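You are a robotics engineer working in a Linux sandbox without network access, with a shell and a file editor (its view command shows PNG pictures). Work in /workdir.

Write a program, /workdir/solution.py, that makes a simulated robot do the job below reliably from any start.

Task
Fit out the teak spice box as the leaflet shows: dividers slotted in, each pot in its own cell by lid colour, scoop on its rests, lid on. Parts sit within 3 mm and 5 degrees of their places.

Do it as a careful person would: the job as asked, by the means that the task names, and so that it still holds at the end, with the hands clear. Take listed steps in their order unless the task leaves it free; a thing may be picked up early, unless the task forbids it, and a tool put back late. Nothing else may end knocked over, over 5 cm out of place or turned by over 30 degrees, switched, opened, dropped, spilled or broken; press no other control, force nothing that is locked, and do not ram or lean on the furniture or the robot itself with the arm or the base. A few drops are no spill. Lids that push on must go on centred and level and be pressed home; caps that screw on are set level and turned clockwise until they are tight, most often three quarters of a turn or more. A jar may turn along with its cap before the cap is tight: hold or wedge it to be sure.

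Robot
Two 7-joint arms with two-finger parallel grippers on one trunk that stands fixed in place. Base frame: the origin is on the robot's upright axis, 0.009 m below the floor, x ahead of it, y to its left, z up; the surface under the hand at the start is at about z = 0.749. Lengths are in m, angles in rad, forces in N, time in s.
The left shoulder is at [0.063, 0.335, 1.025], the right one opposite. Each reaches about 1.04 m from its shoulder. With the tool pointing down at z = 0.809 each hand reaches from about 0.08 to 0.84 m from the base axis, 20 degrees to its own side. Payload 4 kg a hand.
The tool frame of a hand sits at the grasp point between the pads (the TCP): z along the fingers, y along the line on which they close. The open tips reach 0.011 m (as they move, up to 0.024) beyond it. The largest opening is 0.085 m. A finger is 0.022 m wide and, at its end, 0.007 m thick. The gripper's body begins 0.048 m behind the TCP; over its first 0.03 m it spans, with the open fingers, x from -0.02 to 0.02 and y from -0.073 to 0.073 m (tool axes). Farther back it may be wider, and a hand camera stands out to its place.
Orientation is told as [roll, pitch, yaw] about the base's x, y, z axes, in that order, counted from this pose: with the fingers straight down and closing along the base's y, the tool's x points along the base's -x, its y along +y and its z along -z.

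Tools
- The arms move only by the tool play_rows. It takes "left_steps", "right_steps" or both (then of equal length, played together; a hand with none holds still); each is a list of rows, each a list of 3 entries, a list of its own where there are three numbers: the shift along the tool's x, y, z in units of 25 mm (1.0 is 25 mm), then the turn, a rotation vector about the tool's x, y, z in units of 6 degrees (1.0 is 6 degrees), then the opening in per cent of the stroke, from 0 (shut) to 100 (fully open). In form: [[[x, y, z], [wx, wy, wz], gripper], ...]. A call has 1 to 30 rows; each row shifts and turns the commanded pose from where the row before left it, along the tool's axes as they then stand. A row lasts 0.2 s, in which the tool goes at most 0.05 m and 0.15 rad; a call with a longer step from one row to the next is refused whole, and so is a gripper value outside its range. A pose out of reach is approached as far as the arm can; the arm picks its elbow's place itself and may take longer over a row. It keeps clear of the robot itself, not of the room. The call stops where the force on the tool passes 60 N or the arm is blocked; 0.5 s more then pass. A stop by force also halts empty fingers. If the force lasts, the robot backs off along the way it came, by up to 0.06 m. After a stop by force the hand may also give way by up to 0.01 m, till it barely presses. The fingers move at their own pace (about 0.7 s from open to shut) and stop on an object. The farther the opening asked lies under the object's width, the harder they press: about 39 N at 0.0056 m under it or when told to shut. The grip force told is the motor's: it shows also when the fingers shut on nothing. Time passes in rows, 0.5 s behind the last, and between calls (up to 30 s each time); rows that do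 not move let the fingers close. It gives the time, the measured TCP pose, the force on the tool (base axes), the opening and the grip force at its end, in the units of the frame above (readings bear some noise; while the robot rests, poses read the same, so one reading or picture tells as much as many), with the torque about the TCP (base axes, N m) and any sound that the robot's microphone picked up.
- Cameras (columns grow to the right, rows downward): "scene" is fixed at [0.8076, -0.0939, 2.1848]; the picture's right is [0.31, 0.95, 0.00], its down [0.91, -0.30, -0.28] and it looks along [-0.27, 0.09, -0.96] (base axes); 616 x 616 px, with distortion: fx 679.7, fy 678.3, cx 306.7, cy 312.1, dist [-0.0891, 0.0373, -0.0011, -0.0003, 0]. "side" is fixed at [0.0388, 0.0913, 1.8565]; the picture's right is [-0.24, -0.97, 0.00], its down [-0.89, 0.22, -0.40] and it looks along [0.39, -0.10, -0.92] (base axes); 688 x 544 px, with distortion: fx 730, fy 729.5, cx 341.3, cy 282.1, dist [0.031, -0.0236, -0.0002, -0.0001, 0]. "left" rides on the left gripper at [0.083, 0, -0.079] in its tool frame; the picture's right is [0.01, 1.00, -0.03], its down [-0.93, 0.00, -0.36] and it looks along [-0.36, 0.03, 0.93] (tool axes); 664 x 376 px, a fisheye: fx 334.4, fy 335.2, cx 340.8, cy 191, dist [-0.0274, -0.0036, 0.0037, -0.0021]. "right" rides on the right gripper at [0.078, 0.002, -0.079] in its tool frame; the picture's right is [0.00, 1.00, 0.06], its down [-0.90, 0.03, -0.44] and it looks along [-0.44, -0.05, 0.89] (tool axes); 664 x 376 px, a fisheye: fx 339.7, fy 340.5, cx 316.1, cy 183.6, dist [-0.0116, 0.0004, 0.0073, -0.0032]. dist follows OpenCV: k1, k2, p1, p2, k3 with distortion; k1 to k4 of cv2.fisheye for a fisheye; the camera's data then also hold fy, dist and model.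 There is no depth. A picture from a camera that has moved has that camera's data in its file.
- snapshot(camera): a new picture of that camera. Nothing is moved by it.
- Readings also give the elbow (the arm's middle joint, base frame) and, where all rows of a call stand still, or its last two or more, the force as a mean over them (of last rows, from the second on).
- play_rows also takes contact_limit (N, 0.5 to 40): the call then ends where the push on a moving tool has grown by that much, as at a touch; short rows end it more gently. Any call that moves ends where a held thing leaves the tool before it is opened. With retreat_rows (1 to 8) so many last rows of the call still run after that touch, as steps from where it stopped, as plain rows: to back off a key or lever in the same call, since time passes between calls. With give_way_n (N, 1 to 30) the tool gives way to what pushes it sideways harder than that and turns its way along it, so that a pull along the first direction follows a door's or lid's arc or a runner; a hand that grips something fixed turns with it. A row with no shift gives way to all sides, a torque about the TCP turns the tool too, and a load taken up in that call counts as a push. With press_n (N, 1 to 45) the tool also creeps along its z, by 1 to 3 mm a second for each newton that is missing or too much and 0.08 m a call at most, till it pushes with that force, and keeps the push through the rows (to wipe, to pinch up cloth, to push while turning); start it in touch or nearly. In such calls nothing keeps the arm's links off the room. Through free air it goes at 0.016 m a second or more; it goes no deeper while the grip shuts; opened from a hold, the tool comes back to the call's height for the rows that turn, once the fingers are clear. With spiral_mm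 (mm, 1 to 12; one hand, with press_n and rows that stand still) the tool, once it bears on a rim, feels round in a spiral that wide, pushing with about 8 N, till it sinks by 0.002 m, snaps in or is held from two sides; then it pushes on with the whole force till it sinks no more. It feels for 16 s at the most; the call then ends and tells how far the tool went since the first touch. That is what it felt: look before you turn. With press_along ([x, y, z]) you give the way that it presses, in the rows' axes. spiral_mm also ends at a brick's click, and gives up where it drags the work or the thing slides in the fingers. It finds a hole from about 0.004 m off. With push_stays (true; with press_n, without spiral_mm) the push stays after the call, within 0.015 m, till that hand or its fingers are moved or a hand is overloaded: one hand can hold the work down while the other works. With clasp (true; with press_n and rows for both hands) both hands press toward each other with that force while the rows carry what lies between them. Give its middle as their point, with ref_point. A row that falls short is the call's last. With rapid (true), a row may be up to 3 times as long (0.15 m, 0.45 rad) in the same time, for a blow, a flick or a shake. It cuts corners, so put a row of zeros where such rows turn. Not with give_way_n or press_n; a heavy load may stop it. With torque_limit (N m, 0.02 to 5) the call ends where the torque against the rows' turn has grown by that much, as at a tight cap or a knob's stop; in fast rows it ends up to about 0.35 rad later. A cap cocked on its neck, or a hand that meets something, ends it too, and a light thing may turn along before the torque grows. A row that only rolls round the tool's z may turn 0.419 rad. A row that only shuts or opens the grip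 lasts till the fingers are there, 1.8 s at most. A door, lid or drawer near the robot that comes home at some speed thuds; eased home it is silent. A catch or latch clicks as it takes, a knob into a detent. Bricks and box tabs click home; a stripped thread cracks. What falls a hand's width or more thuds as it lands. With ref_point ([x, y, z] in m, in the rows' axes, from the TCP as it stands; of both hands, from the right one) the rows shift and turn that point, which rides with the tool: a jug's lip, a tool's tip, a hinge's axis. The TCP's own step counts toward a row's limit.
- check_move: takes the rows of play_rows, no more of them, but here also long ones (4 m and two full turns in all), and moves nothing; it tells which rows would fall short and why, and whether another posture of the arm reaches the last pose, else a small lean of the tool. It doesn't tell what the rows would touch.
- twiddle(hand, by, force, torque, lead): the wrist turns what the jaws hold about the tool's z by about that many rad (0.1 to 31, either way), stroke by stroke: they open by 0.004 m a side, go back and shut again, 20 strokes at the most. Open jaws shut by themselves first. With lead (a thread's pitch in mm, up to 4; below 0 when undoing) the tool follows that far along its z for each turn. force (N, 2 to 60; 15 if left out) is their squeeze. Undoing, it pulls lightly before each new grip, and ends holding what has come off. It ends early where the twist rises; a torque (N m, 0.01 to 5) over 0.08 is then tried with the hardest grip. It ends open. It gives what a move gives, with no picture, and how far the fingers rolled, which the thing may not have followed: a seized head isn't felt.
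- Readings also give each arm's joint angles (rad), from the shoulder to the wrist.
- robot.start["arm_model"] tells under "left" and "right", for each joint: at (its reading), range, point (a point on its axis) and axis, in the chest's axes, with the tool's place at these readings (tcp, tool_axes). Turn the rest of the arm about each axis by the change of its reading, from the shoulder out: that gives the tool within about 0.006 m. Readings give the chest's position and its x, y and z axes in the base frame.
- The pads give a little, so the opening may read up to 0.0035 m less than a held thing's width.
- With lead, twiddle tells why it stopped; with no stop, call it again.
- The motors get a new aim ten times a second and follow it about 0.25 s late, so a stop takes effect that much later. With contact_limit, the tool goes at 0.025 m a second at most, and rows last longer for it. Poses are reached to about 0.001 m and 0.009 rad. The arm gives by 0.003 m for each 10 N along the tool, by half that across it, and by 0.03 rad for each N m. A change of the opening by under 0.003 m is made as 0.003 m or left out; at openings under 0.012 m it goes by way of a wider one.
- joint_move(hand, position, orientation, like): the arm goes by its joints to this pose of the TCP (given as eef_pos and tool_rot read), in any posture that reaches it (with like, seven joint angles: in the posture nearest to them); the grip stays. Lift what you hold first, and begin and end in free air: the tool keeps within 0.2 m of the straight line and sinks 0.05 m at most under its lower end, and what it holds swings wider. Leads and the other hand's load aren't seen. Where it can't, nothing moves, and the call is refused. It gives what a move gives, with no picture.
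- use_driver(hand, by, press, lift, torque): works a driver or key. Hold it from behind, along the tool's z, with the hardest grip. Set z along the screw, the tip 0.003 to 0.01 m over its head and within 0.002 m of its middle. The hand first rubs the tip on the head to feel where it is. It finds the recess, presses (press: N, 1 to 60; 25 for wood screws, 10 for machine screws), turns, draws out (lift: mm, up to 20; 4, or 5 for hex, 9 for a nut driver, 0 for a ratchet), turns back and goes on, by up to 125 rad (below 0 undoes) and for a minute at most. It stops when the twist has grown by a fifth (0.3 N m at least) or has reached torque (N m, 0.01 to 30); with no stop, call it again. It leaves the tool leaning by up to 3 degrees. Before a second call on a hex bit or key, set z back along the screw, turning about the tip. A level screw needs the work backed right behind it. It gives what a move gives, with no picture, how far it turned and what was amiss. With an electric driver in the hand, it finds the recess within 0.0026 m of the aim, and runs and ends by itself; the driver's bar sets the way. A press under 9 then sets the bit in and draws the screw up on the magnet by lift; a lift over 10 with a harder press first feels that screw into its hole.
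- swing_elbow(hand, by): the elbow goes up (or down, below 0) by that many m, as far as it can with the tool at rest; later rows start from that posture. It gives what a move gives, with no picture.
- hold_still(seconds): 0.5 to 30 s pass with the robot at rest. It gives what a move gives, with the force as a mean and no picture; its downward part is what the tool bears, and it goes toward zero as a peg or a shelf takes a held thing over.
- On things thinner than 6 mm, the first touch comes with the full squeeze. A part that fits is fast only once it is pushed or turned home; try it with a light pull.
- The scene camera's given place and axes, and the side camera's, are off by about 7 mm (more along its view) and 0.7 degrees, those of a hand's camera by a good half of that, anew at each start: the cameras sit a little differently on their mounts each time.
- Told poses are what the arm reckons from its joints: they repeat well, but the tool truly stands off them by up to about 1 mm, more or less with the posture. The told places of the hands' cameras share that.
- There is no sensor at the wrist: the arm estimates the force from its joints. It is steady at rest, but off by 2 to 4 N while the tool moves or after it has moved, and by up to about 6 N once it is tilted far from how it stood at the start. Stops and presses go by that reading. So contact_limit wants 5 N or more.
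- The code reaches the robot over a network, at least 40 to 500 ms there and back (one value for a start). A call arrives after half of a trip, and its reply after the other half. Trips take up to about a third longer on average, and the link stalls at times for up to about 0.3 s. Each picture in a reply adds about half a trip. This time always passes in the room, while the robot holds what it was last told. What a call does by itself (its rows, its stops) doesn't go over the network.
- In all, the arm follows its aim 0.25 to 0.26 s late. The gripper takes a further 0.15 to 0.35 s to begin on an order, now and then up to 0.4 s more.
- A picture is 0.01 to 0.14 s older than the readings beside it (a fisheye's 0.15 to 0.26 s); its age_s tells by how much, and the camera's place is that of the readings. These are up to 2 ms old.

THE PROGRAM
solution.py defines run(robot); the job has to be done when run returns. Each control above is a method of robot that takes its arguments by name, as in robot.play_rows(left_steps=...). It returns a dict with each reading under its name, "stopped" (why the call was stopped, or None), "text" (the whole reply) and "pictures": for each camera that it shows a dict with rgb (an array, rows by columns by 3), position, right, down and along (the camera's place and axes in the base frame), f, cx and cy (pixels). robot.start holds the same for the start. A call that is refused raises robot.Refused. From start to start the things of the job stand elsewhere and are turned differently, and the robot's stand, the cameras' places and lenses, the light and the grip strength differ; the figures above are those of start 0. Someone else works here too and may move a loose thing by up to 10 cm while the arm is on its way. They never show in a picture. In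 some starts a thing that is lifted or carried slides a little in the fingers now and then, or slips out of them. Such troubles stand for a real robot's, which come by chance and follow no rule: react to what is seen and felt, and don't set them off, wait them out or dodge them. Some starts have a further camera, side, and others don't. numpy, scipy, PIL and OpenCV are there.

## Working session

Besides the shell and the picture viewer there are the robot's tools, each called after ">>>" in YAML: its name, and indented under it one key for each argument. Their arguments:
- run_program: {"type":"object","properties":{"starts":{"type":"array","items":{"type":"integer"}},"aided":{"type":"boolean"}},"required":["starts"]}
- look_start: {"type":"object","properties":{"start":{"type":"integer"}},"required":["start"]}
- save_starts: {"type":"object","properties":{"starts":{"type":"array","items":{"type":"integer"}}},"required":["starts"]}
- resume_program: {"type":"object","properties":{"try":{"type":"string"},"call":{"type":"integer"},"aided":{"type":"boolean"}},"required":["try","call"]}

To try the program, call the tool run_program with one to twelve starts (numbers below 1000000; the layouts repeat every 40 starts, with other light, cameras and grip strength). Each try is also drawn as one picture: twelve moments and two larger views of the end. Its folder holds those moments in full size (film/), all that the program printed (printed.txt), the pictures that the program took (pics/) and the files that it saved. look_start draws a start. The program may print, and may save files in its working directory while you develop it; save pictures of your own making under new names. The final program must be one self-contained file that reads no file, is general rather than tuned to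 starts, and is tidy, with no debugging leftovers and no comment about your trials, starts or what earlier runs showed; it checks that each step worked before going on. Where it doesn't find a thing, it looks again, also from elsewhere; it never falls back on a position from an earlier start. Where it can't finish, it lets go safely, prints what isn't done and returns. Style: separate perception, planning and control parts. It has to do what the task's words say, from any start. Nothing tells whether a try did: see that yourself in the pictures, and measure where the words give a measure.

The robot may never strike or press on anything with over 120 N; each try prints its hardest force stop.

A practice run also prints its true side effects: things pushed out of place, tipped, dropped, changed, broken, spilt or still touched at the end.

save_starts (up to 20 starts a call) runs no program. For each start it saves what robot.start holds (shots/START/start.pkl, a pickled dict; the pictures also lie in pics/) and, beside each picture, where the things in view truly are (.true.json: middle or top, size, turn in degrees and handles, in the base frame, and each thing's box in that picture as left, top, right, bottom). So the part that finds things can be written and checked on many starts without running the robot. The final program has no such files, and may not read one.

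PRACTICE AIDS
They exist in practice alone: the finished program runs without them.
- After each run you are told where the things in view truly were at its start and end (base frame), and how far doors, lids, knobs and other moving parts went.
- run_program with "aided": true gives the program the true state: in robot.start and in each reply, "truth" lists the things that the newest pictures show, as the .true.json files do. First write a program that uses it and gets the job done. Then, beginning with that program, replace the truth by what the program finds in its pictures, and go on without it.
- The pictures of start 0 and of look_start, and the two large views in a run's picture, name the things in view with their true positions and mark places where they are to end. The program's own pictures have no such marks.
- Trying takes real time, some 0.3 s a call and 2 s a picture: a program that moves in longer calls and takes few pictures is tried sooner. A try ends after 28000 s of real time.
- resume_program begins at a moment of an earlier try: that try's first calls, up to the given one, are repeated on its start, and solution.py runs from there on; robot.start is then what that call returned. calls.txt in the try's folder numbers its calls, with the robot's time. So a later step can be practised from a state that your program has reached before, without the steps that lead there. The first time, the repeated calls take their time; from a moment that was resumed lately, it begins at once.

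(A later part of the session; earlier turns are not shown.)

View /workdir/v/a.png

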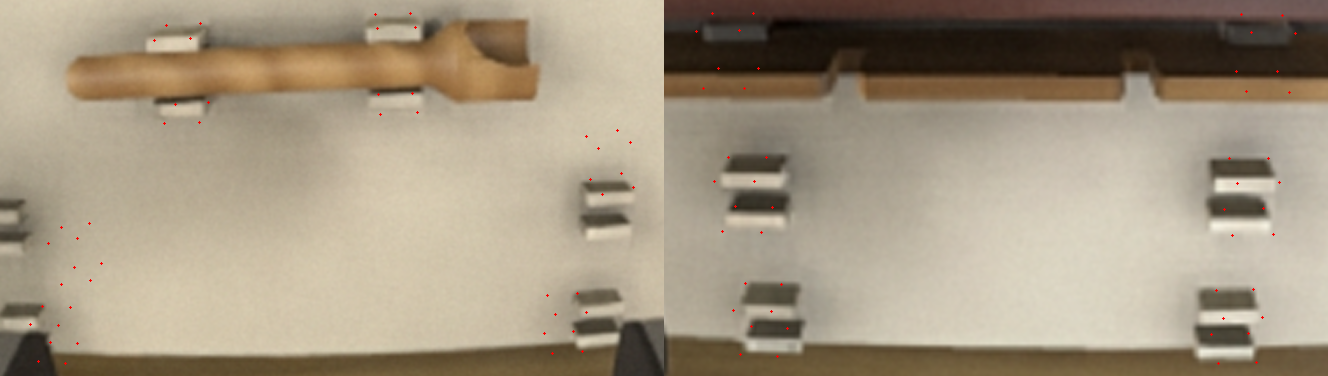

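```bash
cd /workdir && wc -l src/*.py && awk 'length>120' src/*.py | head && cat src/a_geometry.py src/b_shapes.py
```

```text
   148 src/a_geometry.py
   238 src/b_shapes.py
    66 src/c_view.py
   213 src/d_fit.py
   342 src/e_scene.py
   222 src/f_reach.py
   345 src/g_plan.py
   142 src/h_hand.py
   169 src/i_look.py
   384 src/j_job.py
  2269 total
import collections
import functools
import itertools
import math
from dataclasses import dataclass, field, replace

import cv2
import numpy as np
from scipy.ndimage import gaussian_filter1d
from scipy.optimize import linear_sum_assignment
from scipy.spatial.transform import Rotation

MM = 0.001
DEG = math.pi / 180
EX, EY, EZ = np.eye(3)


# ======================================================================================
# Geometry: poses are 4 x 4 matrices
# ======================================================================================

def pose(position=(0, 0, 0), axes=np.eye(3)):
    out = np.eye(4)
    out[:3, :3], out[:3, 3] = axes, position
    return out


def rotation(vector):
    return cv2.Rodrigues(np.array(vector, float))[0]


def rotation_vector(matrix):
    return Rotation.from_matrix(matrix[:3, :3]).as_rotvec()


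def turned(vector):
    return pose(axes=rotation(vector))


def inverse(frame):
    return np.linalg.inv(frame)


def carry(frame, points):
    return np.asarray(points, float) @ frame[:3, :3].T + frame[:3, 3]


def nudged(frame, change):
    """The frame shifted by change[:3] and turned about its origin by change[3:6], in outer axes."""
    return pose(frame[:3, 3] + change[:3], rotation(change[3:6]) @ frame[:3, :3])


def difference(frame, origin):
    """The change that nudges origin to frame."""
    return np.r_[frame[:3, 3] - origin[:3, 3], rotation_vector(frame[:3, :3] @ origin[:3, :3].T)]


def separation(first, second):
    change = difference(first, second)
    return length(change[:3]), length(change[3:])


def raised(frame, height):
    return pose(height * EZ) @ frame


def at_height(frame, height):
    return raised(frame, height - frame[2, 3])


def length(vectors):
    return np.linalg.norm(vectors, axis=-1)


def unit(vectors):
    return vectors / (length(vectors)[..., None] + 1e-12)


def heading(vector):
    return math.atan2(vector[1], vector[0])


def lean(frame):
    return math.acos(np.clip(frame[2, 2], -1, 1))


def swing(source, target):
    """The shortest turn from one direction to another, as a rotation vector."""
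    axis = np.cross(source, target)
    return unit(axis) * math.atan2(length(axis), np.dot(source, target))


class Solids:
    """Boxes and cylinders (round about their own z), each given as (pose, half sizes, round)."""

    def __init__(self, items=()):
        self.items = list(items)
        self.frames = np.array([item[0] for item in self.items]).reshape(-1, 4, 4)
        self.half = np.array([item[1] for item in self.items]).reshape(-1, 1, 3)
        self.round = np.array([item[2] for item in self.items], bool).reshape(-1, 1)

    def __add__(self, other):
        return Solids(self.items + other.items)

    def placed(self, frame, scale=1.0):
        return Solids((frame @ pose(own[:3, 3] * scale, own[:3, :3]), half * scale, is_round)
                      for own, half, is_round in self.items)

    def near(self, point, radius):
        gaps = length(self.frames[:, :3, 3] - point) - length(self.half[:, 0])
        return Solids(itertools.compress(self.items, gaps < radius))

    def skin(self):
        """Points on the solids' surfaces."""
        found = []
        for frame, half, is_round in self.items:
            counts = np.clip(np.ceil(half / (2.5 * MM)), 2, 7).astype(int)
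            grid = np.stack(np.meshgrid(*[np.linspace(-1, 1, count) for count in counts]), -1).reshape(-1, 3)
            grid = grid[np.abs(grid).max(1) == 1]
            if is_round:
                grid[:, :2] = unit(grid[:, :2]) * np.abs(grid[:, :2]).max(1, keepdims=True)
            found.append(carry(frame, grid * half))
        return np.vstack(found)

    def _local(self, points):
        return (np.reshape(points, (1, -1, 3)) - self.frames[:, None, :3, 3]) @ self.frames[:, :3, :3]

    def distance(self, points):
        """From each point to the nearest solid; below zero inside one."""
        local = self._local(points)
        excess = np.abs(local) - self.half
        excess[..., 0] = np.where(self.round, length(local[..., :2]) - self.half[..., 0], excess[..., 0])
        excess[..., 1] = np.where(self.round, -1.0, excess[..., 1])
        return (length(np.maximum(excess, 0)) + np.minimum(excess.max(-1), 0)).min(0, initial=1.0)

    def hide(self, eye, points, margin):
        """Which points the solids, grown by the margin, hide from the eye."""
        start, half = self._local(eye), self.half + margin
        way = self._local(points) - start + 1e-12
        enter = (-np.sign(way) * half - start) / way
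        leave = (np.sign(way) * half - start) / way
        square = (way[..., :2] ** 2).sum(-1)
        middle = -(way * start)[..., :2].sum(-1) / square
        spread = middle ** 2 - ((start[..., :2] ** 2).sum(-1) - half[..., 0] ** 2) / square
        spread = np.where(self.round, np.sqrt(np.maximum(spread, 0)), np.inf)
        enter = np.maximum(np.maximum(enter.max(-1), middle - spread), 0)
        leave = np.minimum(np.minimum(leave.min(-1), middle + spread), 1)
        return (enter < leave).any(0)


# ======================================================================================
# Shapes of the parts (mm at scale 1; x away from the robot, y to its left, z up)
# ======================================================================================

PITCH = 62.0                    # from cell to cell
GRID_X = 16.45                  # middle of the cells
FLOOR, LEDGE, RIM = 10.9, 32.1, 43.0
TROUGH_X, SCOOP_AXIS_Z = -96.4, 44.2
POT_HEIGHT, POT_RADIUS, CAP_FOOT, CAP_RADIUS = 63.0, 26.0, 44.9, 20.25
DIVIDER_HEIGHT, DIVIDER_HALF = 30.0, 2.65
HANDLE_RADIUS, BOWL_RADIUS = 6.5, 11.15
LID_HEIGHT, KNOB_TOP, KNOB_RADIUS = 48.0, 73.5, 13.2
MAT = 7.8 * MM                  # thickness of the mats on which the parts wait
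SIGNS = (1, -1)
ALONG_Y = turned(-90 * DEG * EX)


@dataclass(eq=False)
class Shape:
    kind: str
    solids: Solids
    edges: np.ndarray           # rows of (middle, half extent) of short pieces of edge
    core: np.ndarray            # a line of such pieces through its inside
    barrels: list = field(default_factory=list)     # (pose, radius, from, to, pieces) of round sides

    def edges_from(self, eye):
        """The edges, with the outlines that the round sides show to this eye."""
        found = [self.edges]
        for frame, radius, low, high, pieces in self.barrels:
            local = carry(inverse(frame), eye) / MM
            spread = math.acos(min(1.0, radius / (length(local[:2]) + 1e-9)))
            for sign in SIGNS if spread > 0.5 else ():
                foot = rotation((heading(local) + sign * spread) * EZ)[:, 0] * radius
                found.append(line(carry(frame, foot + low * EZ), carry(frame, foot + high * EZ), pieces))
        return np.vstack(found)


def block(xs, ys, zs):
    low, high = np.array([xs, ys, zs], float).T * MM
    return pose((low + high) / 2), np.abs(high - low) / 2, False


def drum(radius, low, high, frame=np.eye(4)):
    return frame @ pose((low + high) / 2 * MM * EZ), np.array([radius, radius, (high - low) / 2]) * MM, True


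def line(start, end, pieces):
    start, span = np.multiply(start, MM), np.subtract(end, start) * MM
    shares = (np.arange(pieces)[:, None] + 0.5) / pieces
    return np.c_[start + span * shares, np.tile(0.35 * span / pieces, (pieces, 1))]


def ring(radius, height, pieces):
    angles = np.arange(pieces) * 2 * math.pi / pieces
    spokes = np.c_[np.cos(angles), np.sin(angles), 0 * angles] * radius
    return np.c_[spokes + height * EZ, np.cross(EZ, spokes) * 0.09] * MM


def rectangle(half_x, half_y, height, pieces):
    corners = [(half_x, half_y), (-half_x, half_y), (-half_x, -half_y), (half_x, -half_y)]
    return np.vstack([line((*corners[i - 1], height), (*corners[i], height), pieces) for i in range(4)])


def box_shape():
    side, back, wall, trough, front, groove = 121.35, 106.8, -73.9, -82.6, -110.2, 3.25
    solids = [block((-125.3, 125.3), (-140, 140), (0, FLOOR)), block((trough, wall), (-side, side), (0, RIM))]
    edges = [rectangle(125.3, 139.9, LEDGE, 8), rectangle(125.3, 139.9, 2.9, 8), rectangle(117.3, 131.9, LEDGE, 6)]
    for sign, inner in zip(SIGNS, (back, front)):
        solids += [block((inner, sign * 116), (-130.5, 130.5), (0, RIM)),
                   block((-116, 116), (sign * side, sign * 130.5), (0, RIM)),
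                   block((inner, sign * 125.3), (-140, 140), (0, LEDGE)),
                   block((-125.3, 125.3), (sign * side, sign * 140), (0, LEDGE)),
                   block((front, trough), (sign * 26.7, sign * 33.3), (0, SCOOP_AXIS_Z - HANDLE_RADIUS))]
        solids += [block((x, x + 6), (sign * 26.7, sign * 33.3), (0, 45.2)) for x in (front, trough - 6)]
        edges += [line((x, sign * 40, RIM), (x, sign * 118, RIM), 4) for x in (front, trough)]
        edges += [line((front, sign * side, RIM), (trough, sign * side, RIM), 2)]
        for z in (RIM, FLOOR):
            edges += [line((x - 25, sign * side, z), (x + 25, sign * side, z), 3)
                      for x in GRID_X + PITCH * np.arange(-1, 2)]
            edges += [line((x, y - 25, z), (x, y + 25, z), 3)
                      for x in (back, wall) for y in sign * PITCH * np.array([0.5, 1.5])]
        lips = [(x, y + sign * groove) for x in (back, wall) for y in (-PITCH, 0, PITCH)]
        lips += [(GRID_X + x + sign * groove, y) for x in (-PITCH / 2, PITCH / 2) for y in (-side, side)]
        edges += [line((*lip, FLOOR + 4), (*lip, RIM - 5), 2) for lip in lips]
        edges += [line((x - 2.5, sign * y, 45.2), (x + 2.5, sign * y, 45.2), 1)
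                  for x in (front + 3, trough - 3) for y in (26.7, 33.3)]
    return Shape("box", Solids(solids), np.vstack(edges), line((0, -130, 5), (0, 130, 5), 9))


def divider_shape(kind, half, notches, notched_edge):
    face, edges = DIVIDER_HALF, []
    for z in (0, DIVIDER_HEIGHT):
        cuts = sorted([-half, half] + [y + 4.5 * sign for y in notches for sign in SIGNS if z == notched_edge])
        edges += [line((x, start, z), (x, end, z), round((end - start) / 14))
                  for x in (-face, face) for start, end in zip(cuts[::2], cuts[1::2])]
        edges += [line((-face, y, z), (face, y, z), 2 if abs(y) == half else 1) for y in cuts]
    for x, sign in itertools.product((-face, face), SIGNS):
        edges.append(line((x, sign * half, 3), (x, sign * half, DIVIDER_HEIGHT), 2))
        edges += [line((x, y + sign * 3.2, 15), (x, y + sign * 3.2, 3 + 0.8 * notched_edge), 2) for y in notches]
        edges += [line((x, y, 15), (x, y + sign * 2.5, 15), 1) for y in notches]
    solids = Solids([block((-face, face), (-half, half), (0, DIVIDER_HEIGHT))])
    return Shape(kind, solids, np.vstack(edges), line((0, -half, 15), (0, half, 15), 20))


def pot_shape():
    edges = [ring(19.5, POT_HEIGHT, 32), ring(CAP_RADIUS, CAP_FOOT, 24), ring(25.5, 35.4, 28), ring(25.3, 3.3, 24)]
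    solids = Solids([drum(CAP_RADIUS, 35.3, POT_HEIGHT), drum(25.3, 2.5, 35.3)])
    barrels = [(pose(), CAP_RADIUS, CAP_FOOT, POT_HEIGHT, 4), (pose(), 25.4, 4, 34, 7)]
    return Shape("pot", solids, np.vstack(edges), line((0, 0, 0), (0, 0, POT_HEIGHT), 7), barrels)


def chain(points):
    return np.vstack([line(start, end, 1) for start, end in zip(points, points[1:])])


def scoop_shape():
    """A round handle, and a round head with a hollow that opens at its top and its end."""
    def around(radius, angles, y):
        return chain(np.c_[radius * np.sin(angles * DEG), y + 0 * angles, radius * np.cos(angles * DEG)])

    lip, corner, span = -64.7, 55.5, np.linspace(-1, 1, 9)
    sweep = np.linspace(-1.5, 1.5, 13)
    edges = [around(11.3, np.linspace(corner, 360 - corner, 11), lip), around(3.7, np.linspace(0, 360, 7), 64.4),
             around(11.4, corner * np.sin(sweep), lip + 19.4 * np.cos(sweep) ** 0.75),
             chain(np.c_[9.2 * span, lip + 0 * span, 4.8 * span ** 2 + 3.5 * span ** 6 - 2])]
    solids = [drum(HANDLE_RADIUS, -45, 63, ALONG_Y), drum(10.8, -45.2, -43.2, ALONG_Y),
              block((-7.7, 7.7), (-64.5, -45), (-7.7, -2)), block((-3.5, 3.5), (-64.5, -45), (-10.5, -2))]
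    solids += [block((sign * 8.5, sign * 10.5), (-64.5, -45), (-3.5, 3.5)) for sign in SIGNS]
    barrels = [(ALONG_Y, HANDLE_RADIUS, -36, 60, 12), (ALONG_Y, BOWL_RADIUS, -58, -44, 3)]
    return Shape("scoop", Solids(solids), np.vstack(edges), line((0, -65, 0), (0, 65, 0), 9), barrels)


def lid_shape():
    edges = [rectangle(x, y, z, 11) for x, y in ((126.0, 141.0), (118.95, 133.8)) for z in (0, LID_HEIGHT)]
    solids = [block((-119, 119), (-12.7, 12.7), (45, 47.8)), drum(KNOB_RADIUS, 52, KNOB_TOP)]
    for sign in SIGNS:
        edges.append(line((-118, sign * 12.7, 47.8), (118, sign * 12.7, 47.8), 14))
        solids += [block((sign * 118.95, sign * 126), (-141, 141), (0, LID_HEIGHT)),
                   block((-126, 126), (sign * 133.8, sign * 141), (0, LID_HEIGHT))]
    return Shape("lid", Solids(solids), np.vstack(edges), line((-126, 0, 46), (126, 0, 46), 9))


def leaflet_shape():
    """The sheet, with x upward on it, and the outline of its drawing of the filled box."""
    sheet = [(0, 211, 0), (0, -211, 0), (300.5, -211, 0), (300.5, 211, 0)]
    drawing = [(158.8, -21.8, 0), (151.5, -86.1, 0), (98.2, -78.7, 0), (105.8, -14.4, 0)]
    edges = [line(corners[i - 1], corners[i], pieces) for corners, pieces in ((sheet, 12), (drawing, 4))
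             for i in range(4)]
    solids = Solids([block((0, 300), (-211, 211), (-30, -1))])
    return Shape("leaflet", solids, np.vstack(edges), line((0, 0, 0), (300, 0, 0), 5))


BOX, POT, SCOOP, LID, LEAFLET = box_shape(), pot_shape(), scoop_shape(), lid_shape(), leaflet_shape()
SHORT = divider_shape("short divider", 93.6, (-PITCH / 2, PITCH / 2), DIVIDER_HEIGHT)
LONG = divider_shape("long divider", 124.6, (-PITCH, 0, PITCH), 0)
DIVIDERS = (SHORT, LONG)
HOLDERS = {shape: Solids(block((-half, half), (sign * along - 5, sign * along + 5), heights) for sign in SIGNS)
           for shape, half, along, heights in ((SCOOP, 12, 30, (-15, 2)), (LONG, 7, 83, (0, 13)),
                                               (SHORT, 7, 62, (0, 13)))}
KIT = {LID: 1, POT: 12, LONG: 2, SHORT: 3, SCOOP: 1}

LIGHT_WOOD = (195, 152, 98)     # dividers and scoop
LID_COLOURS = {"black": (68, 66, 66), "blue": (68, 108, 185), "brown": (132, 90, 64), "green": (65, 135, 68),
               "grey": (165, 163, 163), "orange": (235, 128, 42), "pink": (232, 158, 175), "purple": (120, 78, 152),
               "red": (205, 52, 48), "teal": (52, 145, 145), "white": (240, 238, 238), "yellow": (240, 210, 45)}


@dataclass(eq=False)
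class Thing:
    shape: Shape
    frame: np.ndarray
    scale: float
    colour: np.ndarray = None
    label: str = ""

    @property
    def middle(self):
        return self.core().mean(0)

    def core(self):
        return carry(self.frame, self.shape.core[:, :3] * self.scale)

    def solids(self):
        return self.shape.solids.placed(self.frame, self.scale)

    def points(self, local_mm):
        return carry(self.frame, np.multiply(local_mm, MM * self.scale))

    def lowest(self):
        return self.solids().skin()[:, 2].min()

    def swatch(self):
        """Points where the part's own colour shows from above: that of a pot's lid, or that of the wood."""
        if self.shape is POT:
            rings = [(13, 64), (17, 64)] if lean(self.frame) < 50 * DEG else [(21.2, 50), (21.2, 58)]
            points = self.points(np.vstack([ring(*size, 24) for size in rings])[:, :3] / MM)
            return points[~self.solids().hide(self.middle + 100 * EZ, points, 0.0)]
        columns = self.core()[1:-1, None] + np.arange(18)[:, None] * MM * EZ
        outside = self.solids().distance(columns).reshape(columns.shape[:2]) > 0
        return columns[np.arange(len(columns)), outside.argmax(1)]

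    def rolled(self, angle):
        """A copy, turned about the y axis through its middle."""
        middle = pose(carry(inverse(self.frame), self.middle))
        return replace(self, frame=self.frame @ middle @ turned(angle * EY) @ inverse(middle))


def solids_of(things):
    return Solids(item for thing in things for item in thing.solids().items)


STROKE = 0.085
FINGERS_DOWN = np.diag([-1.0, 1.0, -1.0])


def tool_axes(angles):
    return Rotation.from_euler("xyz", angles).as_matrix() @ FINGERS_DOWN


def tip_reach(opening):
    """How far the finger tips stand beyond the TCP; they swing on links."""
    return math.sqrt(0.0575 ** 2 - (opening / 2 - 0.0057) ** 2) - 0.033


def finger_solids(opening):
    inner, tip, solids = opening / 2 / MM, tip_reach(opening) / MM, []
    for sign in SIGNS:
        solids += [block((-11, 11), (sign * inner, sign * (inner + 7)), (tip - 38, tip)),
                   block((-9, 9), (sign * inner, sign * (inner + 12.5)), (tip - 38, tip - 10)),
                   block((-17, 17), (sign * inner, sign * (inner + 32)), (-48, tip - 38))]
    return Solids(solids)


WRIST_SOLIDS = Solids([block((-20, 20), (-73, 73), (-78, -48)), drum(45, -330, -78),
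                       block((40, 105), (-25, 25), (-115, -65))])
OPEN_HAND = (WRIST_SOLIDS + finger_solids(STROKE)).skin()[::3]
```

```bash
cd /workdir && cat src/j_job.py
```

```text
# ======================================================================================
# Control: the job
# ======================================================================================

class Handling:
    """Carries out one transfer of a part."""

    PROOF = 0.035       # the gain in support by which a part has to show that it slid in the fingers

    def __init__(self, lookout, transfer):
        self.lookout, self.scene, self.transfer, self.part = lookout, lookout.scene, transfer, transfer.part
        self.stance = transfer.take
        self.refuge = transfer.take.frame       # where the hand sets the part down if it cannot go on
        self.in_hand = self.grasped = inverse(self.stance.hold.frame)
        self.proof = self.PROOF if lean(self.part.frame) < 4 * DEG and transfer.meeting is None else 0.0

    @property
    def hand(self):
        return self.lookout.hands[self.stance.side]

    @property
    def width(self):
        return self.stance.hold.width

    def check_hold(self, stopped=None):
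        self.part.frame = self.hand.frame @ self.in_hand
        if not self.hand.holds(self.width):
            raise Mishap("it is not between the fingers")
        if stopped:
            raise Mishap(stopped)

    def check_arrival(self, hand, goal):
        if not hand.is_at(goal):
            raise Mishap("the hand does not get there")

    def note_grasp(self, stance):
        """The fingers have closed at about that stance, and have centred the part between them."""
        self.stance = stance
        offset = inverse(self.hand.frame) @ stance.frame
        offset[1, 3] = 0
        self.in_hand = self.grasped = offset @ inverse(stance.hold.frame)
        self.check_hold()

    def go_over(self):
        hand, over = self.hand, backed_off(self.stance.frame, 0.035)
        hand.opening = self.width + 2 * self.stance.gap
        if not hand.fly(raised(over, 0.035)):
            hand.move(over, step=0.02, rest=1)
        self.check_arrival(hand, over)

    def take(self):
        hand, stance = self.hand, self.stance
        self.go_over()
        if hand.move(stance.frame, step=0.004, contact_limit=7) and not hand.is_at(stance.frame, 3 * MM):
            self.scene.bumps += Solids(hand.fingers().items[::3])
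            raise Mishap("the fingers met something on their way down")
        hand.squeeze(self.width)
        self.note_grasp(stance)
        self.check_hold(hand.move(raised(hand.frame, 0.012), step=0.004))
        self.scene.bumps = Solids()

    def load(self):
        return self.part.shape.solids.placed(self.in_hand, self.part.scale).skin()

    def carry(self, goal):
        self.check_hold(self.hand.fly(goal, self.load(), step=0.03))

    def hand_over(self):
        """Passes the part to the other hand in the air."""
        giver, taker, hold = self.hand, self.hand.partner, self.transfer.put.hold
        back = pose(-HANDOVER_RUN * EZ)
        giving, taking = self.transfer.meeting @ inverse(self.in_hand), self.transfer.meeting @ hold.frame
        self.carry(giving @ back)
        taker.go_empty(taking @ back)
        taker.grip(hold.width + 2 * HANDOVER_GAP)
        self.check_hold(giver.move(giving @ back, giving, step=0.02, rest=1))
        self.check_arrival(giver, giving)
        self.find_in_hand([self.lookout.snap(hand) for hand in (giver, taker)], 0.0)
        taking = self.part.frame @ hold.frame
        if not taker.move(taking @ back, taking @ pose(-0.045 * EZ), step=0.02, rest=1):
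            taker.move(taking, step=0.004, contact_limit=10)
        if taker.is_at(taking, 4 * MM):
            taker.squeeze(hold.width)
        passed = taker.holds(hold.width)
        leaver, keeper = (giver, taker) if passed else (taker, giver)
        leaver.grip((self.width if passed else hold.width) + 2 * HANDOVER_GAP)
        if passed:
            self.note_grasp(replace(self.transfer.put, frame=taking))
            self.refuge = refuge_for(self.scene, self.transfer, taker.reach)
        for hand in (leaver, keeper):
            hand.move(hand.frame @ back, step=0.015)
        leaver.park()
        self.check_hold(None if passed else "the other hand did not get hold of it")

    def find_box(self, views):
        """Fits the box, and lets the watching camera give way to the one on the working hand."""
        scene, watching = self.scene, views[1]
        told, grid = watching.frame, self.part.shape not in DIVIDERS
        blockers = [other for other in scene.others(scene.box) if not (grid and other.shape in DIVIDERS)]
        for wide in (1, 4):
            box = scene.box_with_dividers() if grid else replace(scene.box)
            plays = [Play([box], (1.5 * wide, 1.5 * wide, 0.7), (0.05, 0.05, 0.4 * wide)), Play([watching], 0.7, 0.1)]
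            if fit([box], views, plays, blockers, 10 + 5 * wide).support(box) > SURE[BOX]:
                scene.move_box(box.frame, self.part)
                return True
            watching.frame = told
        return False

    def find_in_hand(self, views, proof):
        hand, part, found = self.hand, self.part, []
        pads = inverse(self.grasped) @ pose((tip_reach(self.width) - 0.008) * EZ)
        for doubt, shift, turn, reach in ((0, 0.8, 0.4, 10), (proof, 2.5, 2.5, 20), (proof + 0.01, 9, 10, 44)):
            trial = replace(part, frame=hand.frame @ self.grasped)
            plays = [Play([trial], (shift, 0.4, shift), (0.5, turn, 0.4), pivot=pads)]
            if part.shape is SCOOP:
                plays.append(Play([trial], 0, (0, 2 + turn, 0)))
            found.append((fit([trial], views, plays, self.scene.others(part), reach).support(trial) - doubt, trial))
        best = max(found, key=lambda item: item[0])
        if best[0] < 0.8 * SURE[part.shape]:
            raise Mishap("it is not seen between the fingers")
        part.frame, self.in_hand = best[1].frame, inverse(hand.frame) @ best[1].frame
        if best is not found[0]:
            self.grasped = self.in_hand

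    def measure(self, proof):
        """Sees where the box is and how the part lies in the fingers."""
        hand = self.hand
        if not hand.partner.faces(self.part.middle):
            self.lookout.watch(hand, hand.frame, self.part)
        views = [self.lookout.snap(hand.partner), self.lookout.snap(hand)][::-1]
        self.check_hold()
        if not self.find_box(views) and not self.scene.seek_box(views, self.part):
            raise Mishap("the box is not seen where it was")
        self.find_in_hand(views, proof)

    def seat(self, place):
        """The tool's frame with the part in its place."""
        return nearest_twin(place.frame(self.scene.box), self.part) @ inverse(self.in_hand)

    def line_up(self, place, proof):
        hand, height = self.hand, place.hover(self.part.scale)
        for _ in range(4):
            goal = raised(self.seat(place), height)
            self.check_hold(hand.move(goal, step=0.02, rest=1))
            self.check_arrival(hand, goal)
            self.measure(proof)
            shift, turn = separation(hand.frame, raised(self.seat(place), height))
            if shift < 3 * MM and turn < 2 * DEG:
                return

    def sinking(self, frame, gap=0.0):
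        """How far the finger tips would have to rise from the tool's frame to be clear of the box's rim."""
        tips = carry(frame, finger_skin(self.width + 2 * gap))[:, 2].min()
        return self.scene.box.points(RIM * EZ)[2] + 0.3 * MM - tips

    def insert(self, place):
        hand, entry = self.hand, place.entry * self.part.scale * MM + 0.004
        if place.shape in (SCOOP, LID):     # these are lined up lower than the tops of the pots
            self.measure(self.proof)
        for attempt, aside in enumerate((0 * EX, 0 * EX, EX, -EX, EY, -EY)):
            self.line_up(place, 0.0 if attempt == 1 else self.proof)
            seat = pose(1.5 * MM * self.scene.box.frame[:3, :3] @ aside) @ self.seat(place)
            heights = np.arange(self.sinking(seat) if place.drop else -2 * MM, entry, 2 * MM)[::-1]
            self.check_hold(hand.move(at_height(seat, hand.frame[2, 3] - 0.002)))
            if not hand.move(raised(seat, entry), step=0.005, contact_limit=8):
                hand.play([raised(seat, height) for height in heights], contact_limit=8)
            self.check_hold()
            height = (hand.frame - seat)[2, 3]
            if height < 10 * MM if self.part.shape is POT else height < place.drop + 3.5 * MM and self.is_home(place):
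                return
        raise Mishap("it does not go in")

    def is_home(self, place):
        self.measure(self.PROOF)
        home = replace(self.part, frame=nearest_twin(place.frame(self.scene.box), self.part))
        return length(self.part.core() - home.core()).max() < place.drop + 2.5 * MM

    def press_home(self):
        self.hand.play([self.hand.frame] * 8, press_n=20, press_along=(-self.hand.frame[2, :3]).tolist())

    def set_down(self, frame):
        """Lowers the part at the tool's frame until it touches."""
        if not self.hand.move(raised(frame, 0.025), step=0.02, rest=1):
            self.hand.move(raised(frame, -3 * MM), step=0.002, contact_limit=7)
        self.part.frame = self.hand.frame @ self.in_hand

    def let_go(self, gap):
        self.hand.grip(max(self.width + 2 * gap, 0.0125))
        over = backed_off(self.hand.frame, 0.03)
        self.hand.move(over, step=0.01)
        self.hand.move(raised(over, 0.04), rest=1)

    def look_back(self):
        """Sees how the part lies now that it is free."""
        views = [self.lookout.snap(hand) for hand in (self.hand.partner, self.hand)]
        if not all(self.scene.track(self.part, views, (1.5, 1.5, 1.0)) for _ in range(2)):
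            raise Mishap("it is not seen in its place")

    def misfit(self, place):
        """How far the scoop is shifted along its rests, and how far it is rolled."""
        return difference(inverse(place.frame(self.scene.box)) @ self.part.frame, pose())[1::3]

    def turn_back(self, place, shift, roll, aside):
        """Slides and turns the scoop a little on its rests, with finger tips that just reach over the box's rim.

        It stays pressed down while they open, as it would spin otherwise."""
        hand, home, gap = self.hand, place.frame(self.scene.box) @ pose(aside * EX), 2.5 * MM
        now, hold = home @ pose(shift * EY), raised(self.stance.hold.frame, place.drop)
        start = now @ turned(math.copysign(4 * DEG, roll) * EY) @ hold
        hand.opening = self.width + 2 * gap
        hand.move(raised(start, 0.006), step=0.02, rest=1)
        hand.move(raised(start, -0.012), step=0.002, contact_limit=6)
        if -0.3 * MM < self.sinking(hand.frame, gap) < 3 * MM:
            hand.squeeze(self.width)
            hand.move(raised(home @ turned(-roll * EY) @ inverse(now) @ hand.frame, -0.9 * MM), rest=1)
        self.let_go(gap)

    def set_right(self, place):
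        """Sets right a scoop that has rolled as it came down on its rests.

        Let go beside the middle of their notches, it rolls on. So what a turn misses corrects the aim of the next."""
        self.go_over()
        aside = 0.0
        for _ in range(12):
            if self.scene.is_on_rests(self.part) and not self.scene.part_at(place):
                shift, roll = self.misfit(place)
                turn = np.clip(roll, -5.5 * DEG, 5.5 * DEG)
                self.turn_back(place, shift, turn, aside)
                self.look_back()
                missed = math.remainder(self.misfit(place)[1] - roll + turn, 2 * math.pi)
                aside = np.clip(aside + missed * self.width / 4, -1.3 * MM, 1.3 * MM)

    def break_off(self):
        """Ends the transfer safely: a part that is still held is set down."""
        if self.hand.holds(self.width):
            self.hand.fly(self.refuge, self.load(), step=0.03)
            self.part.frame = self.hand.frame @ self.in_hand
        if self.hand.holds(self.width):
            self.set_down(self.refuge)
        self.let_go(self.stance.gap)

    def deliver(self, place):
        """Brings the part into the place; without one, to the spare place that the transfer names."""
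        try:
            self.take()
            if self.transfer.meeting is not None:
                self.hand_over()
            self.carry(self.transfer.put.frame)
            if place:
                self.insert(place)
            else:
                self.set_down(self.transfer.put.frame)
        except Mishap:
            self.break_off()
            raise
        if place and place.shape is LID:
            self.press_home()
        self.let_go(self.transfer.put.gap)
        if place:
            if place.drop:
                self.part.frame = nearest_twin(place.frame(self.scene.box), self.part)
            self.look_back()


class Job:
    ATTEMPTS = 9

    def __init__(self, robot):
        readings = dict(robot.start)
        self.hands = {side: Hand(robot, side, readings) for side in ("right", "left")}
        self.hands["left"].partner, self.hands["right"].partner = self.hands.values()
        self.lookout = Lookout(robot, self.hands)
        self.attempts = collections.Counter()
        self.focus = None       # the part that is being dealt with

    @property
    def scene(self):
        return self.lookout.scene

    def work(self):
        self.lookout.get_bearings()
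        self.scene.places = places(self.lookout.read_leaflet())
        self.lookout.survey_mats()
        while self.pending():
            self.attempt(self.next_place())

    def pending(self):
        """The places still to be filled. A scoop that stays rolled on its rests does not hold up the lid for ever."""
        resting = any(map(self.scene.is_on_rests, self.scene.parts))
        return [place for place in self.scene.empty_places()
                if not (place.shape is SCOOP and resting and self.attempts[place] > 3)]

    def next_place(self):
        """A place of the first step that is not complete. One that gave trouble waits for the others."""
        pending = self.pending()
        step = [place for place in pending if place.shape is pending[0].shape]
        place = min(step, key=lambda one: self.attempts[one] // 3)
        if self.attempts[place] >= self.ATTEMPTS:
            raise Mishap(f"the {place.title} could not be fitted")
        return place

    def attempt(self, place):
        self.focus = None
        self.attempts[place] += 1 if parts_for(self.scene, place) else 3
        try:
            self.fill(place)
        except Mishap as mishap:
            print(f"{place.title}: {mishap}")
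            if self.focus in self.scene.parts:
                self.scene.lose(self.focus)
            self.lookout.search(place, self.focus)

    def fill(self, place):
        self.lookout.warn_hands()
        if place.shape is SCOOP and self.attempts[place] == 1:
            self.lookout.check_pots()
            self.inspect_scoop()
        transfer, goal = self.prepare(place)
        handling = Handling(self.lookout, transfer)
        if goal and self.scene.is_on_rests(transfer.part):
            handling.set_right(goal)
        else:
            handling.deliver(goal)
        if goal and not self.scene.part_at(goal) and not self.scene.is_on_rests(transfer.part):
            raise Mishap("it does not sit in its place")

    def inspect_scoop(self):
        """How far the scoop is rolled on its round handle shows only from close by."""
        for self.focus in self.scene.of_shape(SCOOP):
            self.scene.lose(self.focus)
            self.lookout.inspect(self.focus.middle, SCOOP)

    def plan(self, place, parts):
        """A transfer of one of the parts and its goal: the place, or None where it has to be set aside first."""
        if not parts:
            raise Mishap("it was not found")
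        self.focus, reaches = parts[0], {side: hand.reach for side, hand in self.hands.items()}
        seats = twins(raised(place.frame(self.scene.box), place.drop), place.shape)
        planner = plan_touch if self.scene.is_on_rests(parts[0]) else plan_transfer
        transfer = place.suits(parts[0]) and planner(self.scene, reaches, parts, seats)
        if transfer:
            return transfer, place
        for goals in spare_places(self.scene, parts[0]):
            transfer = plan_transfer(self.scene, reaches, parts[:1], goals)
            if transfer:
                return transfer, None
        self.scene.bumps = Solids()
        raise Mishap("there is no way to take it")

    def prepare(self, place):
        """Chooses a part for the place, and plans its transfer from a fresh close look."""
        transfer, goal = self.plan(place, parts_for(self.scene, place))
        hand, self.focus = self.hands[transfer.take.side], transfer.part
        if goal and transfer.meeting is None:
            over = raised(transfer.put.frame, place.hover(self.focus.scale))
            self.lookout.watch(hand, over, replace(self.focus, frame=over @ inverse(transfer.put.hold.frame)))
        else:
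            hand.partner.park()
        view = self.lookout.look_closely(hand, self.focus, hand.reach.split(transfer.take.frame)[0])
        if not self.scene.track(self.focus, [view]):
            raise Mishap("it is no longer where it was")
        return self.plan(place, [self.focus])

    def finish(self):
        if self.scene:
            for hand in self.hands.values():
                hand.park()
        if not self.scene or not self.scene.places:
            print("not done: everything")
        elif self.scene.empty_places():
            print("not done: " + ", ".join(place.title for place in self.scene.empty_places()))
        else:
            print("the spice box is fitted out")


def run(robot):
    job = Job(robot)
    try:
        job.work()
    except Mishap as mishap:
        print(mishap)
    job.finish()
```

```bash
cd /workdir && cat src/c_view.py src/d_fit.py
```

```text
# ======================================================================================
# Perception: pictures
# ======================================================================================

def camera_frame(picture):
    left, _, right = np.linalg.svd(np.array([picture["right"], picture["down"], picture["along"]], float).T)
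    return pose(picture["position"], left @ right)


class View:
    """A picture with its camera's pose and lens, and the parts of the robot that stand in its way."""

    def __init__(self, picture, camera, blockers, correction):
        self.camera, self.blockers = camera, blockers
        self.rgb = np.asarray(picture["rgb"], np.float32)
        self.frame = camera_frame(picture) @ correction
        self.focal = np.array([picture["f"], picture.get("fy", picture["f"])])
        self.centre = np.array([picture["cx"], picture["cy"]])
        self.fisheye = picture.get("model") == "fisheye"
        self.distortion = np.array(picture.get("dist", np.zeros(5)))

    @property
    def eye(self):
        return self.frame[:3, 3]

    def lens(self, local):
        """Pixels of points given in the camera's own axes."""
        x, y, z = np.moveaxis(local, -1, 0)
        k = self.distortion
        if self.fisheye:
            radius = np.hypot(x, y) + 1e-12
            angle = np.arctan2(radius, z)
            gain = angle * np.polyval([k[3], k[2], k[1], k[0], 1], np.minimum(angle ** 2, 1.7)) / radius
            across, down = x * gain, y * gain
        else:
            x, y = x / np.maximum(z, 1e-3), y / np.maximum(z, 1e-3)
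            square = np.minimum(x * x + y * y, 1.0)
            gain = np.polyval([k[4], k[1], k[0], 1], square)
            across = x * gain + 2 * k[2] * x * y + k[3] * (square + 2 * x * x)
            down = y * gain + k[2] * (square + 2 * y * y) + 2 * k[3] * x * y
        return np.stack([across, down], -1) * self.focal + self.centre

    def pixels(self, points):
        return self.lens(carry(inverse(self.frame), points))

    def holds(self, pixels, border=5):
        inside = ((pixels > border) & (pixels < np.array(self.rgb.shape[1::-1]) - 1 - border)).all(-1)
        return inside & (length((pixels - self.centre) / self.focal) < 0.97)

    def sees(self, points, others=Solids()):
        return self.holds(self.pixels(points)) & ~(self.blockers + others).hide(self.eye, points, 0.5 * MM)

    def colours(self, pixels, interpolation=cv2.INTER_LINEAR):
        grid = np.atleast_3d(pixels.reshape(len(pixels), -1, 2)).astype(np.float32)
        found = cv2.remap(self.rgb, grid, None, interpolation, borderMode=cv2.BORDER_REPLICATE)
        return found.reshape(pixels.shape[:-1] + (3,))

    def flattened(self, points):
        """The picture laid on a grid of points, and where on the grid it tells something."""
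        pixels = self.pixels(points)
        coarse = points[::6, ::6]
        hidden = self.blockers.hide(self.eye, coarse, 3 * MM).reshape(coarse.shape[:2])
        hidden = hidden.repeat(6, 0).repeat(6, 1)[:points.shape[0], :points.shape[1]]
        return self.colours(pixels), self.holds(pixels) & ~hidden


# ======================================================================================
# Perception: laying the shapes' edges on the edges in pictures
# ======================================================================================

class Play:
    """A freedom that things or views share: spreads of shift and turn (in own axes, about a pivot) and of size."""

    def __init__(self, members, shift, turn, size=0.0, pivot=np.eye(4)):
        self.members, self.pivot, self.used = members, pivot, np.zeros(7)
        self.spread = np.r_[np.broadcast_to(shift, 3) * MM, np.broadcast_to(turn, 3) * DEG, size]

    def slopes(self, member, points, pull):
        if member not in self.members:
            return np.zeros((len(points), 7))
        pivot = member.frame @ self.pivot
        arm, pull = carry(inverse(pivot), points), pull @ pivot[:3, :3]
        return np.c_[pull, np.cross(arm, pull), (arm * pull).sum(1)] * self.spread

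    def use(self, change):
        self.used += change
        step = change * self.spread
        for member in self.members:
            member.frame = member.frame @ self.pivot @ nudged(pose(), step) @ inverse(self.pivot)
            if step[6]:
                member.scale *= 1 + step[6]


def visible_edges(thing, view, others):
    edges = thing.shape.edges_from(carry(inverse(thing.frame), view.eye) / thing.scale) * thing.scale
    points, extents = carry(thing.frame, edges[:, :3]), edges[:, 3:] @ thing.frame[:3, :3].T
    seen = view.sees(points, others) & ~thing.solids().hide(view.eye, points, -0.3 * MM)
    seen &= length(np.cross(unit(extents), unit(points - view.eye))) > 0.15
    return points[seen], extents[seen]


class Trace:
    """For each visible piece of a thing's edges, the picture's edges beside it: offsets in pixels and strengths."""

    PEAKS = 8

    def __init__(self, thing, view, points, extents, plays, reach):
        self.thing, self.view, self.points, self.extents = thing, view, points, extents
        centres = view.pixels(points)
        alongs = view.pixels(points + extents) - centres
        normals = unit(alongs)[:, ::-1] * [1, -1]
        pull = ((view.pixels(points + 1e-5 * np.eye(3)[:, None]) - centres) * normals).sum(-1).T / 1e-5
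        self.slopes = np.hstack([play.slopes(thing, points, pull) - play.slopes(view, points, pull) for play in plays])
        self.offsets, self.strengths = self._peaks(centres, alongs, normals, reach)
        gaps = centres[None] - centres[:, None]
        across = np.abs((gaps * normals[:, None]).sum(-1))
        distinct = length(np.cross(points[None] - points[:, None], unit(extents)[:, None])) > 1.5 * MM
        crowded = (np.abs(normals @ normals.T) > 0.95) & (length(gaps) < 14) & (across < 3.5) & distinct
        self.blur = np.where(crowded.any(1), 2.0, 1.0)

    def _peaks(self, centres, alongs, normals, reach):
        steps = np.arange(-reach - 2, reach + 2.1, 0.5)
        strip = steps[:, None, None] * normals[:, None, None] + np.linspace(-1, 1, 5)[:, None] * alongs[:, None, None]
        profile = self.view.colours(centres[:, None, None] + strip, cv2.INTER_CUBIC).mean(2)
        contrast, slope = (2 * length(gaussian_filter1d(levels, 1.2, axis=1, order=1))
                           for levels in (profile, np.abs(profile) ** 1.5))     # edges blur partly in linear light
        before, here, after = slope[:, :-2], slope[:, 1:-1], slope[:, 2:]
        offsets = steps[1:-1] + np.clip(0.25 * (before - after) / np.minimum(before - 2 * here + after, -1e-6), -1, 1)
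        strengths = ((here >= before) & (here > after)) * (contrast ** 2 / (contrast ** 2 + 3 * contrast + 16))[:, 1:-1]
        strengths[:, :2] = strengths[:, -2:] = 0
        best = np.argsort(-strengths, 1)[:, :self.PEAKS]
        return np.take_along_axis(offsets, best, 1), np.take_along_axis(strengths, best, 1)


class Match:
    """The traces of things in views as one linear problem in the plays."""

    WORTH = 2.0     # of a piece of edge that is found, against the use of the plays

    def __init__(self, things, views, plays, others, reach):
        self.plays, self.traces = plays, []
        for thing, view in itertools.product(things, views):
            in_the_way = solids_of(other for other in {*things, *others} if other is not thing)
            points, extents = visible_edges(thing, view, in_the_way)
            if len(points):
                self.traces.append(Trace(thing, view, points, extents, plays, reach))
        self.used = np.concatenate([play.used for play in plays])
        self.change = np.zeros(len(self.used))
        if self.traces:
            self.slopes, self.offsets, self.strengths, self.blur = (
                np.concatenate([getattr(trace, name) for trace in self.traces]).astype(np.float32)
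                for name in ("slopes", "offsets", "strengths", "blur"))

    @staticmethod
    def _agreement(trace, changes, width):
        misses = trace.offsets - (changes.astype(np.float32) @ trace.slopes.T)[..., None]
        return trace.strengths * np.exp(-0.5 * np.minimum((misses / (width * trace.blur[:, None])) ** 2, 50))

    def _score(self, changes, width):
        found = self._agreement(self, changes, width).max(-1) / self.blur
        return self.WORTH * found.sum(-1) - 0.5 * ((changes + self.used) ** 2).sum(-1)

    def _improved(self, changes, width):
        agreement = self._agreement(self, changes, width)
        aims = self.offsets[np.arange(len(self.offsets)), agreement.argmax(-1)]
        weighted = self.slopes.T * (self.WORTH * agreement.max(-1) / (width * self.blur) ** 2)[:, None].astype(float)
        self.information = weighted @ self.slopes + np.eye(len(self.used))
        return np.linalg.solve(self.information, weighted @ aims[..., None] - self.used[:, None])[..., 0]

    def solve(self, widths, guesses=0):
        if not self.traces:
            return
        changes = np.vstack([self.change, np.random.default_rng(0).normal(0, 1.1, (guesses, len(self.used)))])
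        for width in widths:
            kept = min(40, (2 * len(changes) + 1) // 3)
            changes = self._improved(changes[np.argsort(-self._score(changes, width))[:kept]], width)
        self.change = changes[self._score(changes, widths[-1]).argmax()]
        for play, change in zip(self.plays, self.change.reshape(-1, 7)):
            play.use(change)

    def found(self, thing, view=None):
        """How well each visible piece of the thing's edges is found, from 0 to 1."""
        return np.concatenate([[]] + [self._agreement(trace, self.change, 0.8).max(-1) for trace in self.traces
                                      if trace.thing is thing and view in (None, trace.view)])

    def support(self, thing, view=None):
        found = self.found(thing, view)
        return found.sum() / (len(found) + 3)


def fit(things, views, plays, others=(), reach=12):
    """Uses the plays so that the things' edges, now up to reach pixels off, lie on those in the views."""
    while reach > 3:
        widths = np.geomspace(max(2.0, reach / 6), max(1.0, reach / 20), 7)
        Match(things, views, plays, others, reach).solve(widths, guesses=600)
        reach = 10 if reach > 20 else 3
    for widths in ((1.5, 1.2, 1.0, 0.8), (0.8, 0.7, 0.6, 0.6)):
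        match = Match(things, views, plays, others, 3)
        match.solve(widths)
    return match


def outline(thing):
    """The edges by which a thing is sought from above, as points from its middle and extents."""
    edges = thing.shape.edges_from(10 * thing.frame[2, :3]) * thing.scale
    points, extents = carry(thing.frame, edges[:, :3]), edges[:, 3:] @ thing.frame[:3, :3].T
    kept = ~thing.solids().hide(thing.middle + 100 * EZ, points, -0.3 * MM) & (np.abs(unit(extents)[:, 2]) < 0.9)
    if thing.shape is POT and math.sin(lean(thing.frame)) < 0.1:
        kept &= points[:, 2] > points[:, 2].max() - MM
    return points[kept] - thing.middle, extents[kept]


def shade_gap(colours, known):
    """How far colours are from the known one in more or less light."""
    known = np.asarray(known, np.float32)
    return length(colours - np.clip(colours @ known / (known @ known), 0.55, 1.3)[..., None] * known)


def likeness(colours, palette):
    """From 1 for a colour of the palette to 0 for one that is far from all of them."""
    return np.clip(1.4 - np.min([shade_gap(colours, known) for known in palette], 0) / 30, 0, 1)


class Chart:
    """What views show on level planes round a centre, for sweeping a shape over them."""

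    COLOUR_WEIGHT = 0.2

    def __init__(self, views, centre, half, cell):
        self.views, self.cell = views, cell
        count = np.ceil(np.broadcast_to(half, 2) / cell).astype(int)
        self.grid = centre[:2] + (np.moveaxis(np.indices(2 * count + 1), 0, -1) - count) * cell
        self.planes = functools.cache(self._planes)

    def _planes(self, height, palette):
        """At each cell the strength of an edge, as a vector at twice the angle of its normal, and a likeness."""
        total, seen_by = 0.0, 0.0
        for view in self.views:
            image, seen = view.flattened(np.dstack([self.grid, np.full(self.grid.shape[:2], height)]))
            along_x, along_y = (cv2.Sobel(image, -1, dx, 1 - dx) / 8 for dx in (0, 1))
            doubled = np.dstack([(along_x ** 2 - along_y ** 2).sum(-1), (2 * along_x * along_y).sum(-1)])
            size = length(doubled)[..., None]
            alike = likeness(image, palette) if palette else 0 * size
            total += np.dstack([doubled / (size + 12 * np.sqrt(size) + 30), alike]) * seen[..., None]
            seen_by += seen
        mean = (total / np.maximum(seen_by, 0.7 * len(self.views))[..., None]).astype(np.float32)
        mean[..., :2] -= 0.7 * cv2.blur(mean[..., :2], (13, 13))
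        return np.moveaxis(mean, -1, 0)

    def sweep(self, thing, turns, count, apart, palette=()):
        """Yields the best places for the thing at its height, turned by any of the angles, as (score, thing)."""
        middle, (rows, columns) = thing.middle, self.grid.shape[:2]
        edges, extents = outline(thing)
        spots = thing.swatch()[::2] - middle if palette else edges[:0]
        points = np.vstack([edges, edges, spots])
        margin = math.ceil(length(points).max() / self.cell) + 1
        heights = np.round((points[:, 2] + middle[2]) / (2 * MM)) * 2 * MM
        padded = {height: np.pad(self.planes(height, palette), ((0, 0), (margin, margin), (margin, margin)))
                  for height in set(heights)}
        planes = [padded[height][min(index // len(edges), 2)] for index, height in enumerate(heights)]
        best, best_turn = np.full((rows, columns), -1.0, np.float32), np.zeros((rows, columns))
        for turn in turns:
            cells = np.round(points @ rotation(turn * EZ)[:2].T / self.cell).astype(int) + margin
            angles = 2 * (np.arctan2(extents[:, 1], extents[:, 0]) + turn)
            shares = np.r_[np.r_[np.cos(angles), np.sin(angles)] / -len(edges),
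                           [self.COLOUR_WEIGHT / len(spots) for _ in spots]]
            score = np.zeros((rows, columns), np.float32)
            for plane, (row, column), share in zip(planes, cells.tolist(), shares.tolist()):
                cv2.scaleAdd(plane[row:row + rows, column:column + columns], share, score, score)
            best_turn[score > best] = turn
            best = np.maximum(best, score)
        for _ in range(count):
            cell = np.unravel_index(best.argmax(), best.shape)
            frame = pose([*self.grid[cell], middle[2]], rotation(best_turn[cell] * EZ)) @ pose(-middle) @ thing.frame
            yield float(best[cell]), replace(thing, frame=frame)
            own_axes = rotation((heading(frame[:3, 1]) - math.pi / 2) * EZ)[:2, :2]
            best[length((self.grid - self.grid[cell]) @ own_axes / apart) < 1] = -1
```

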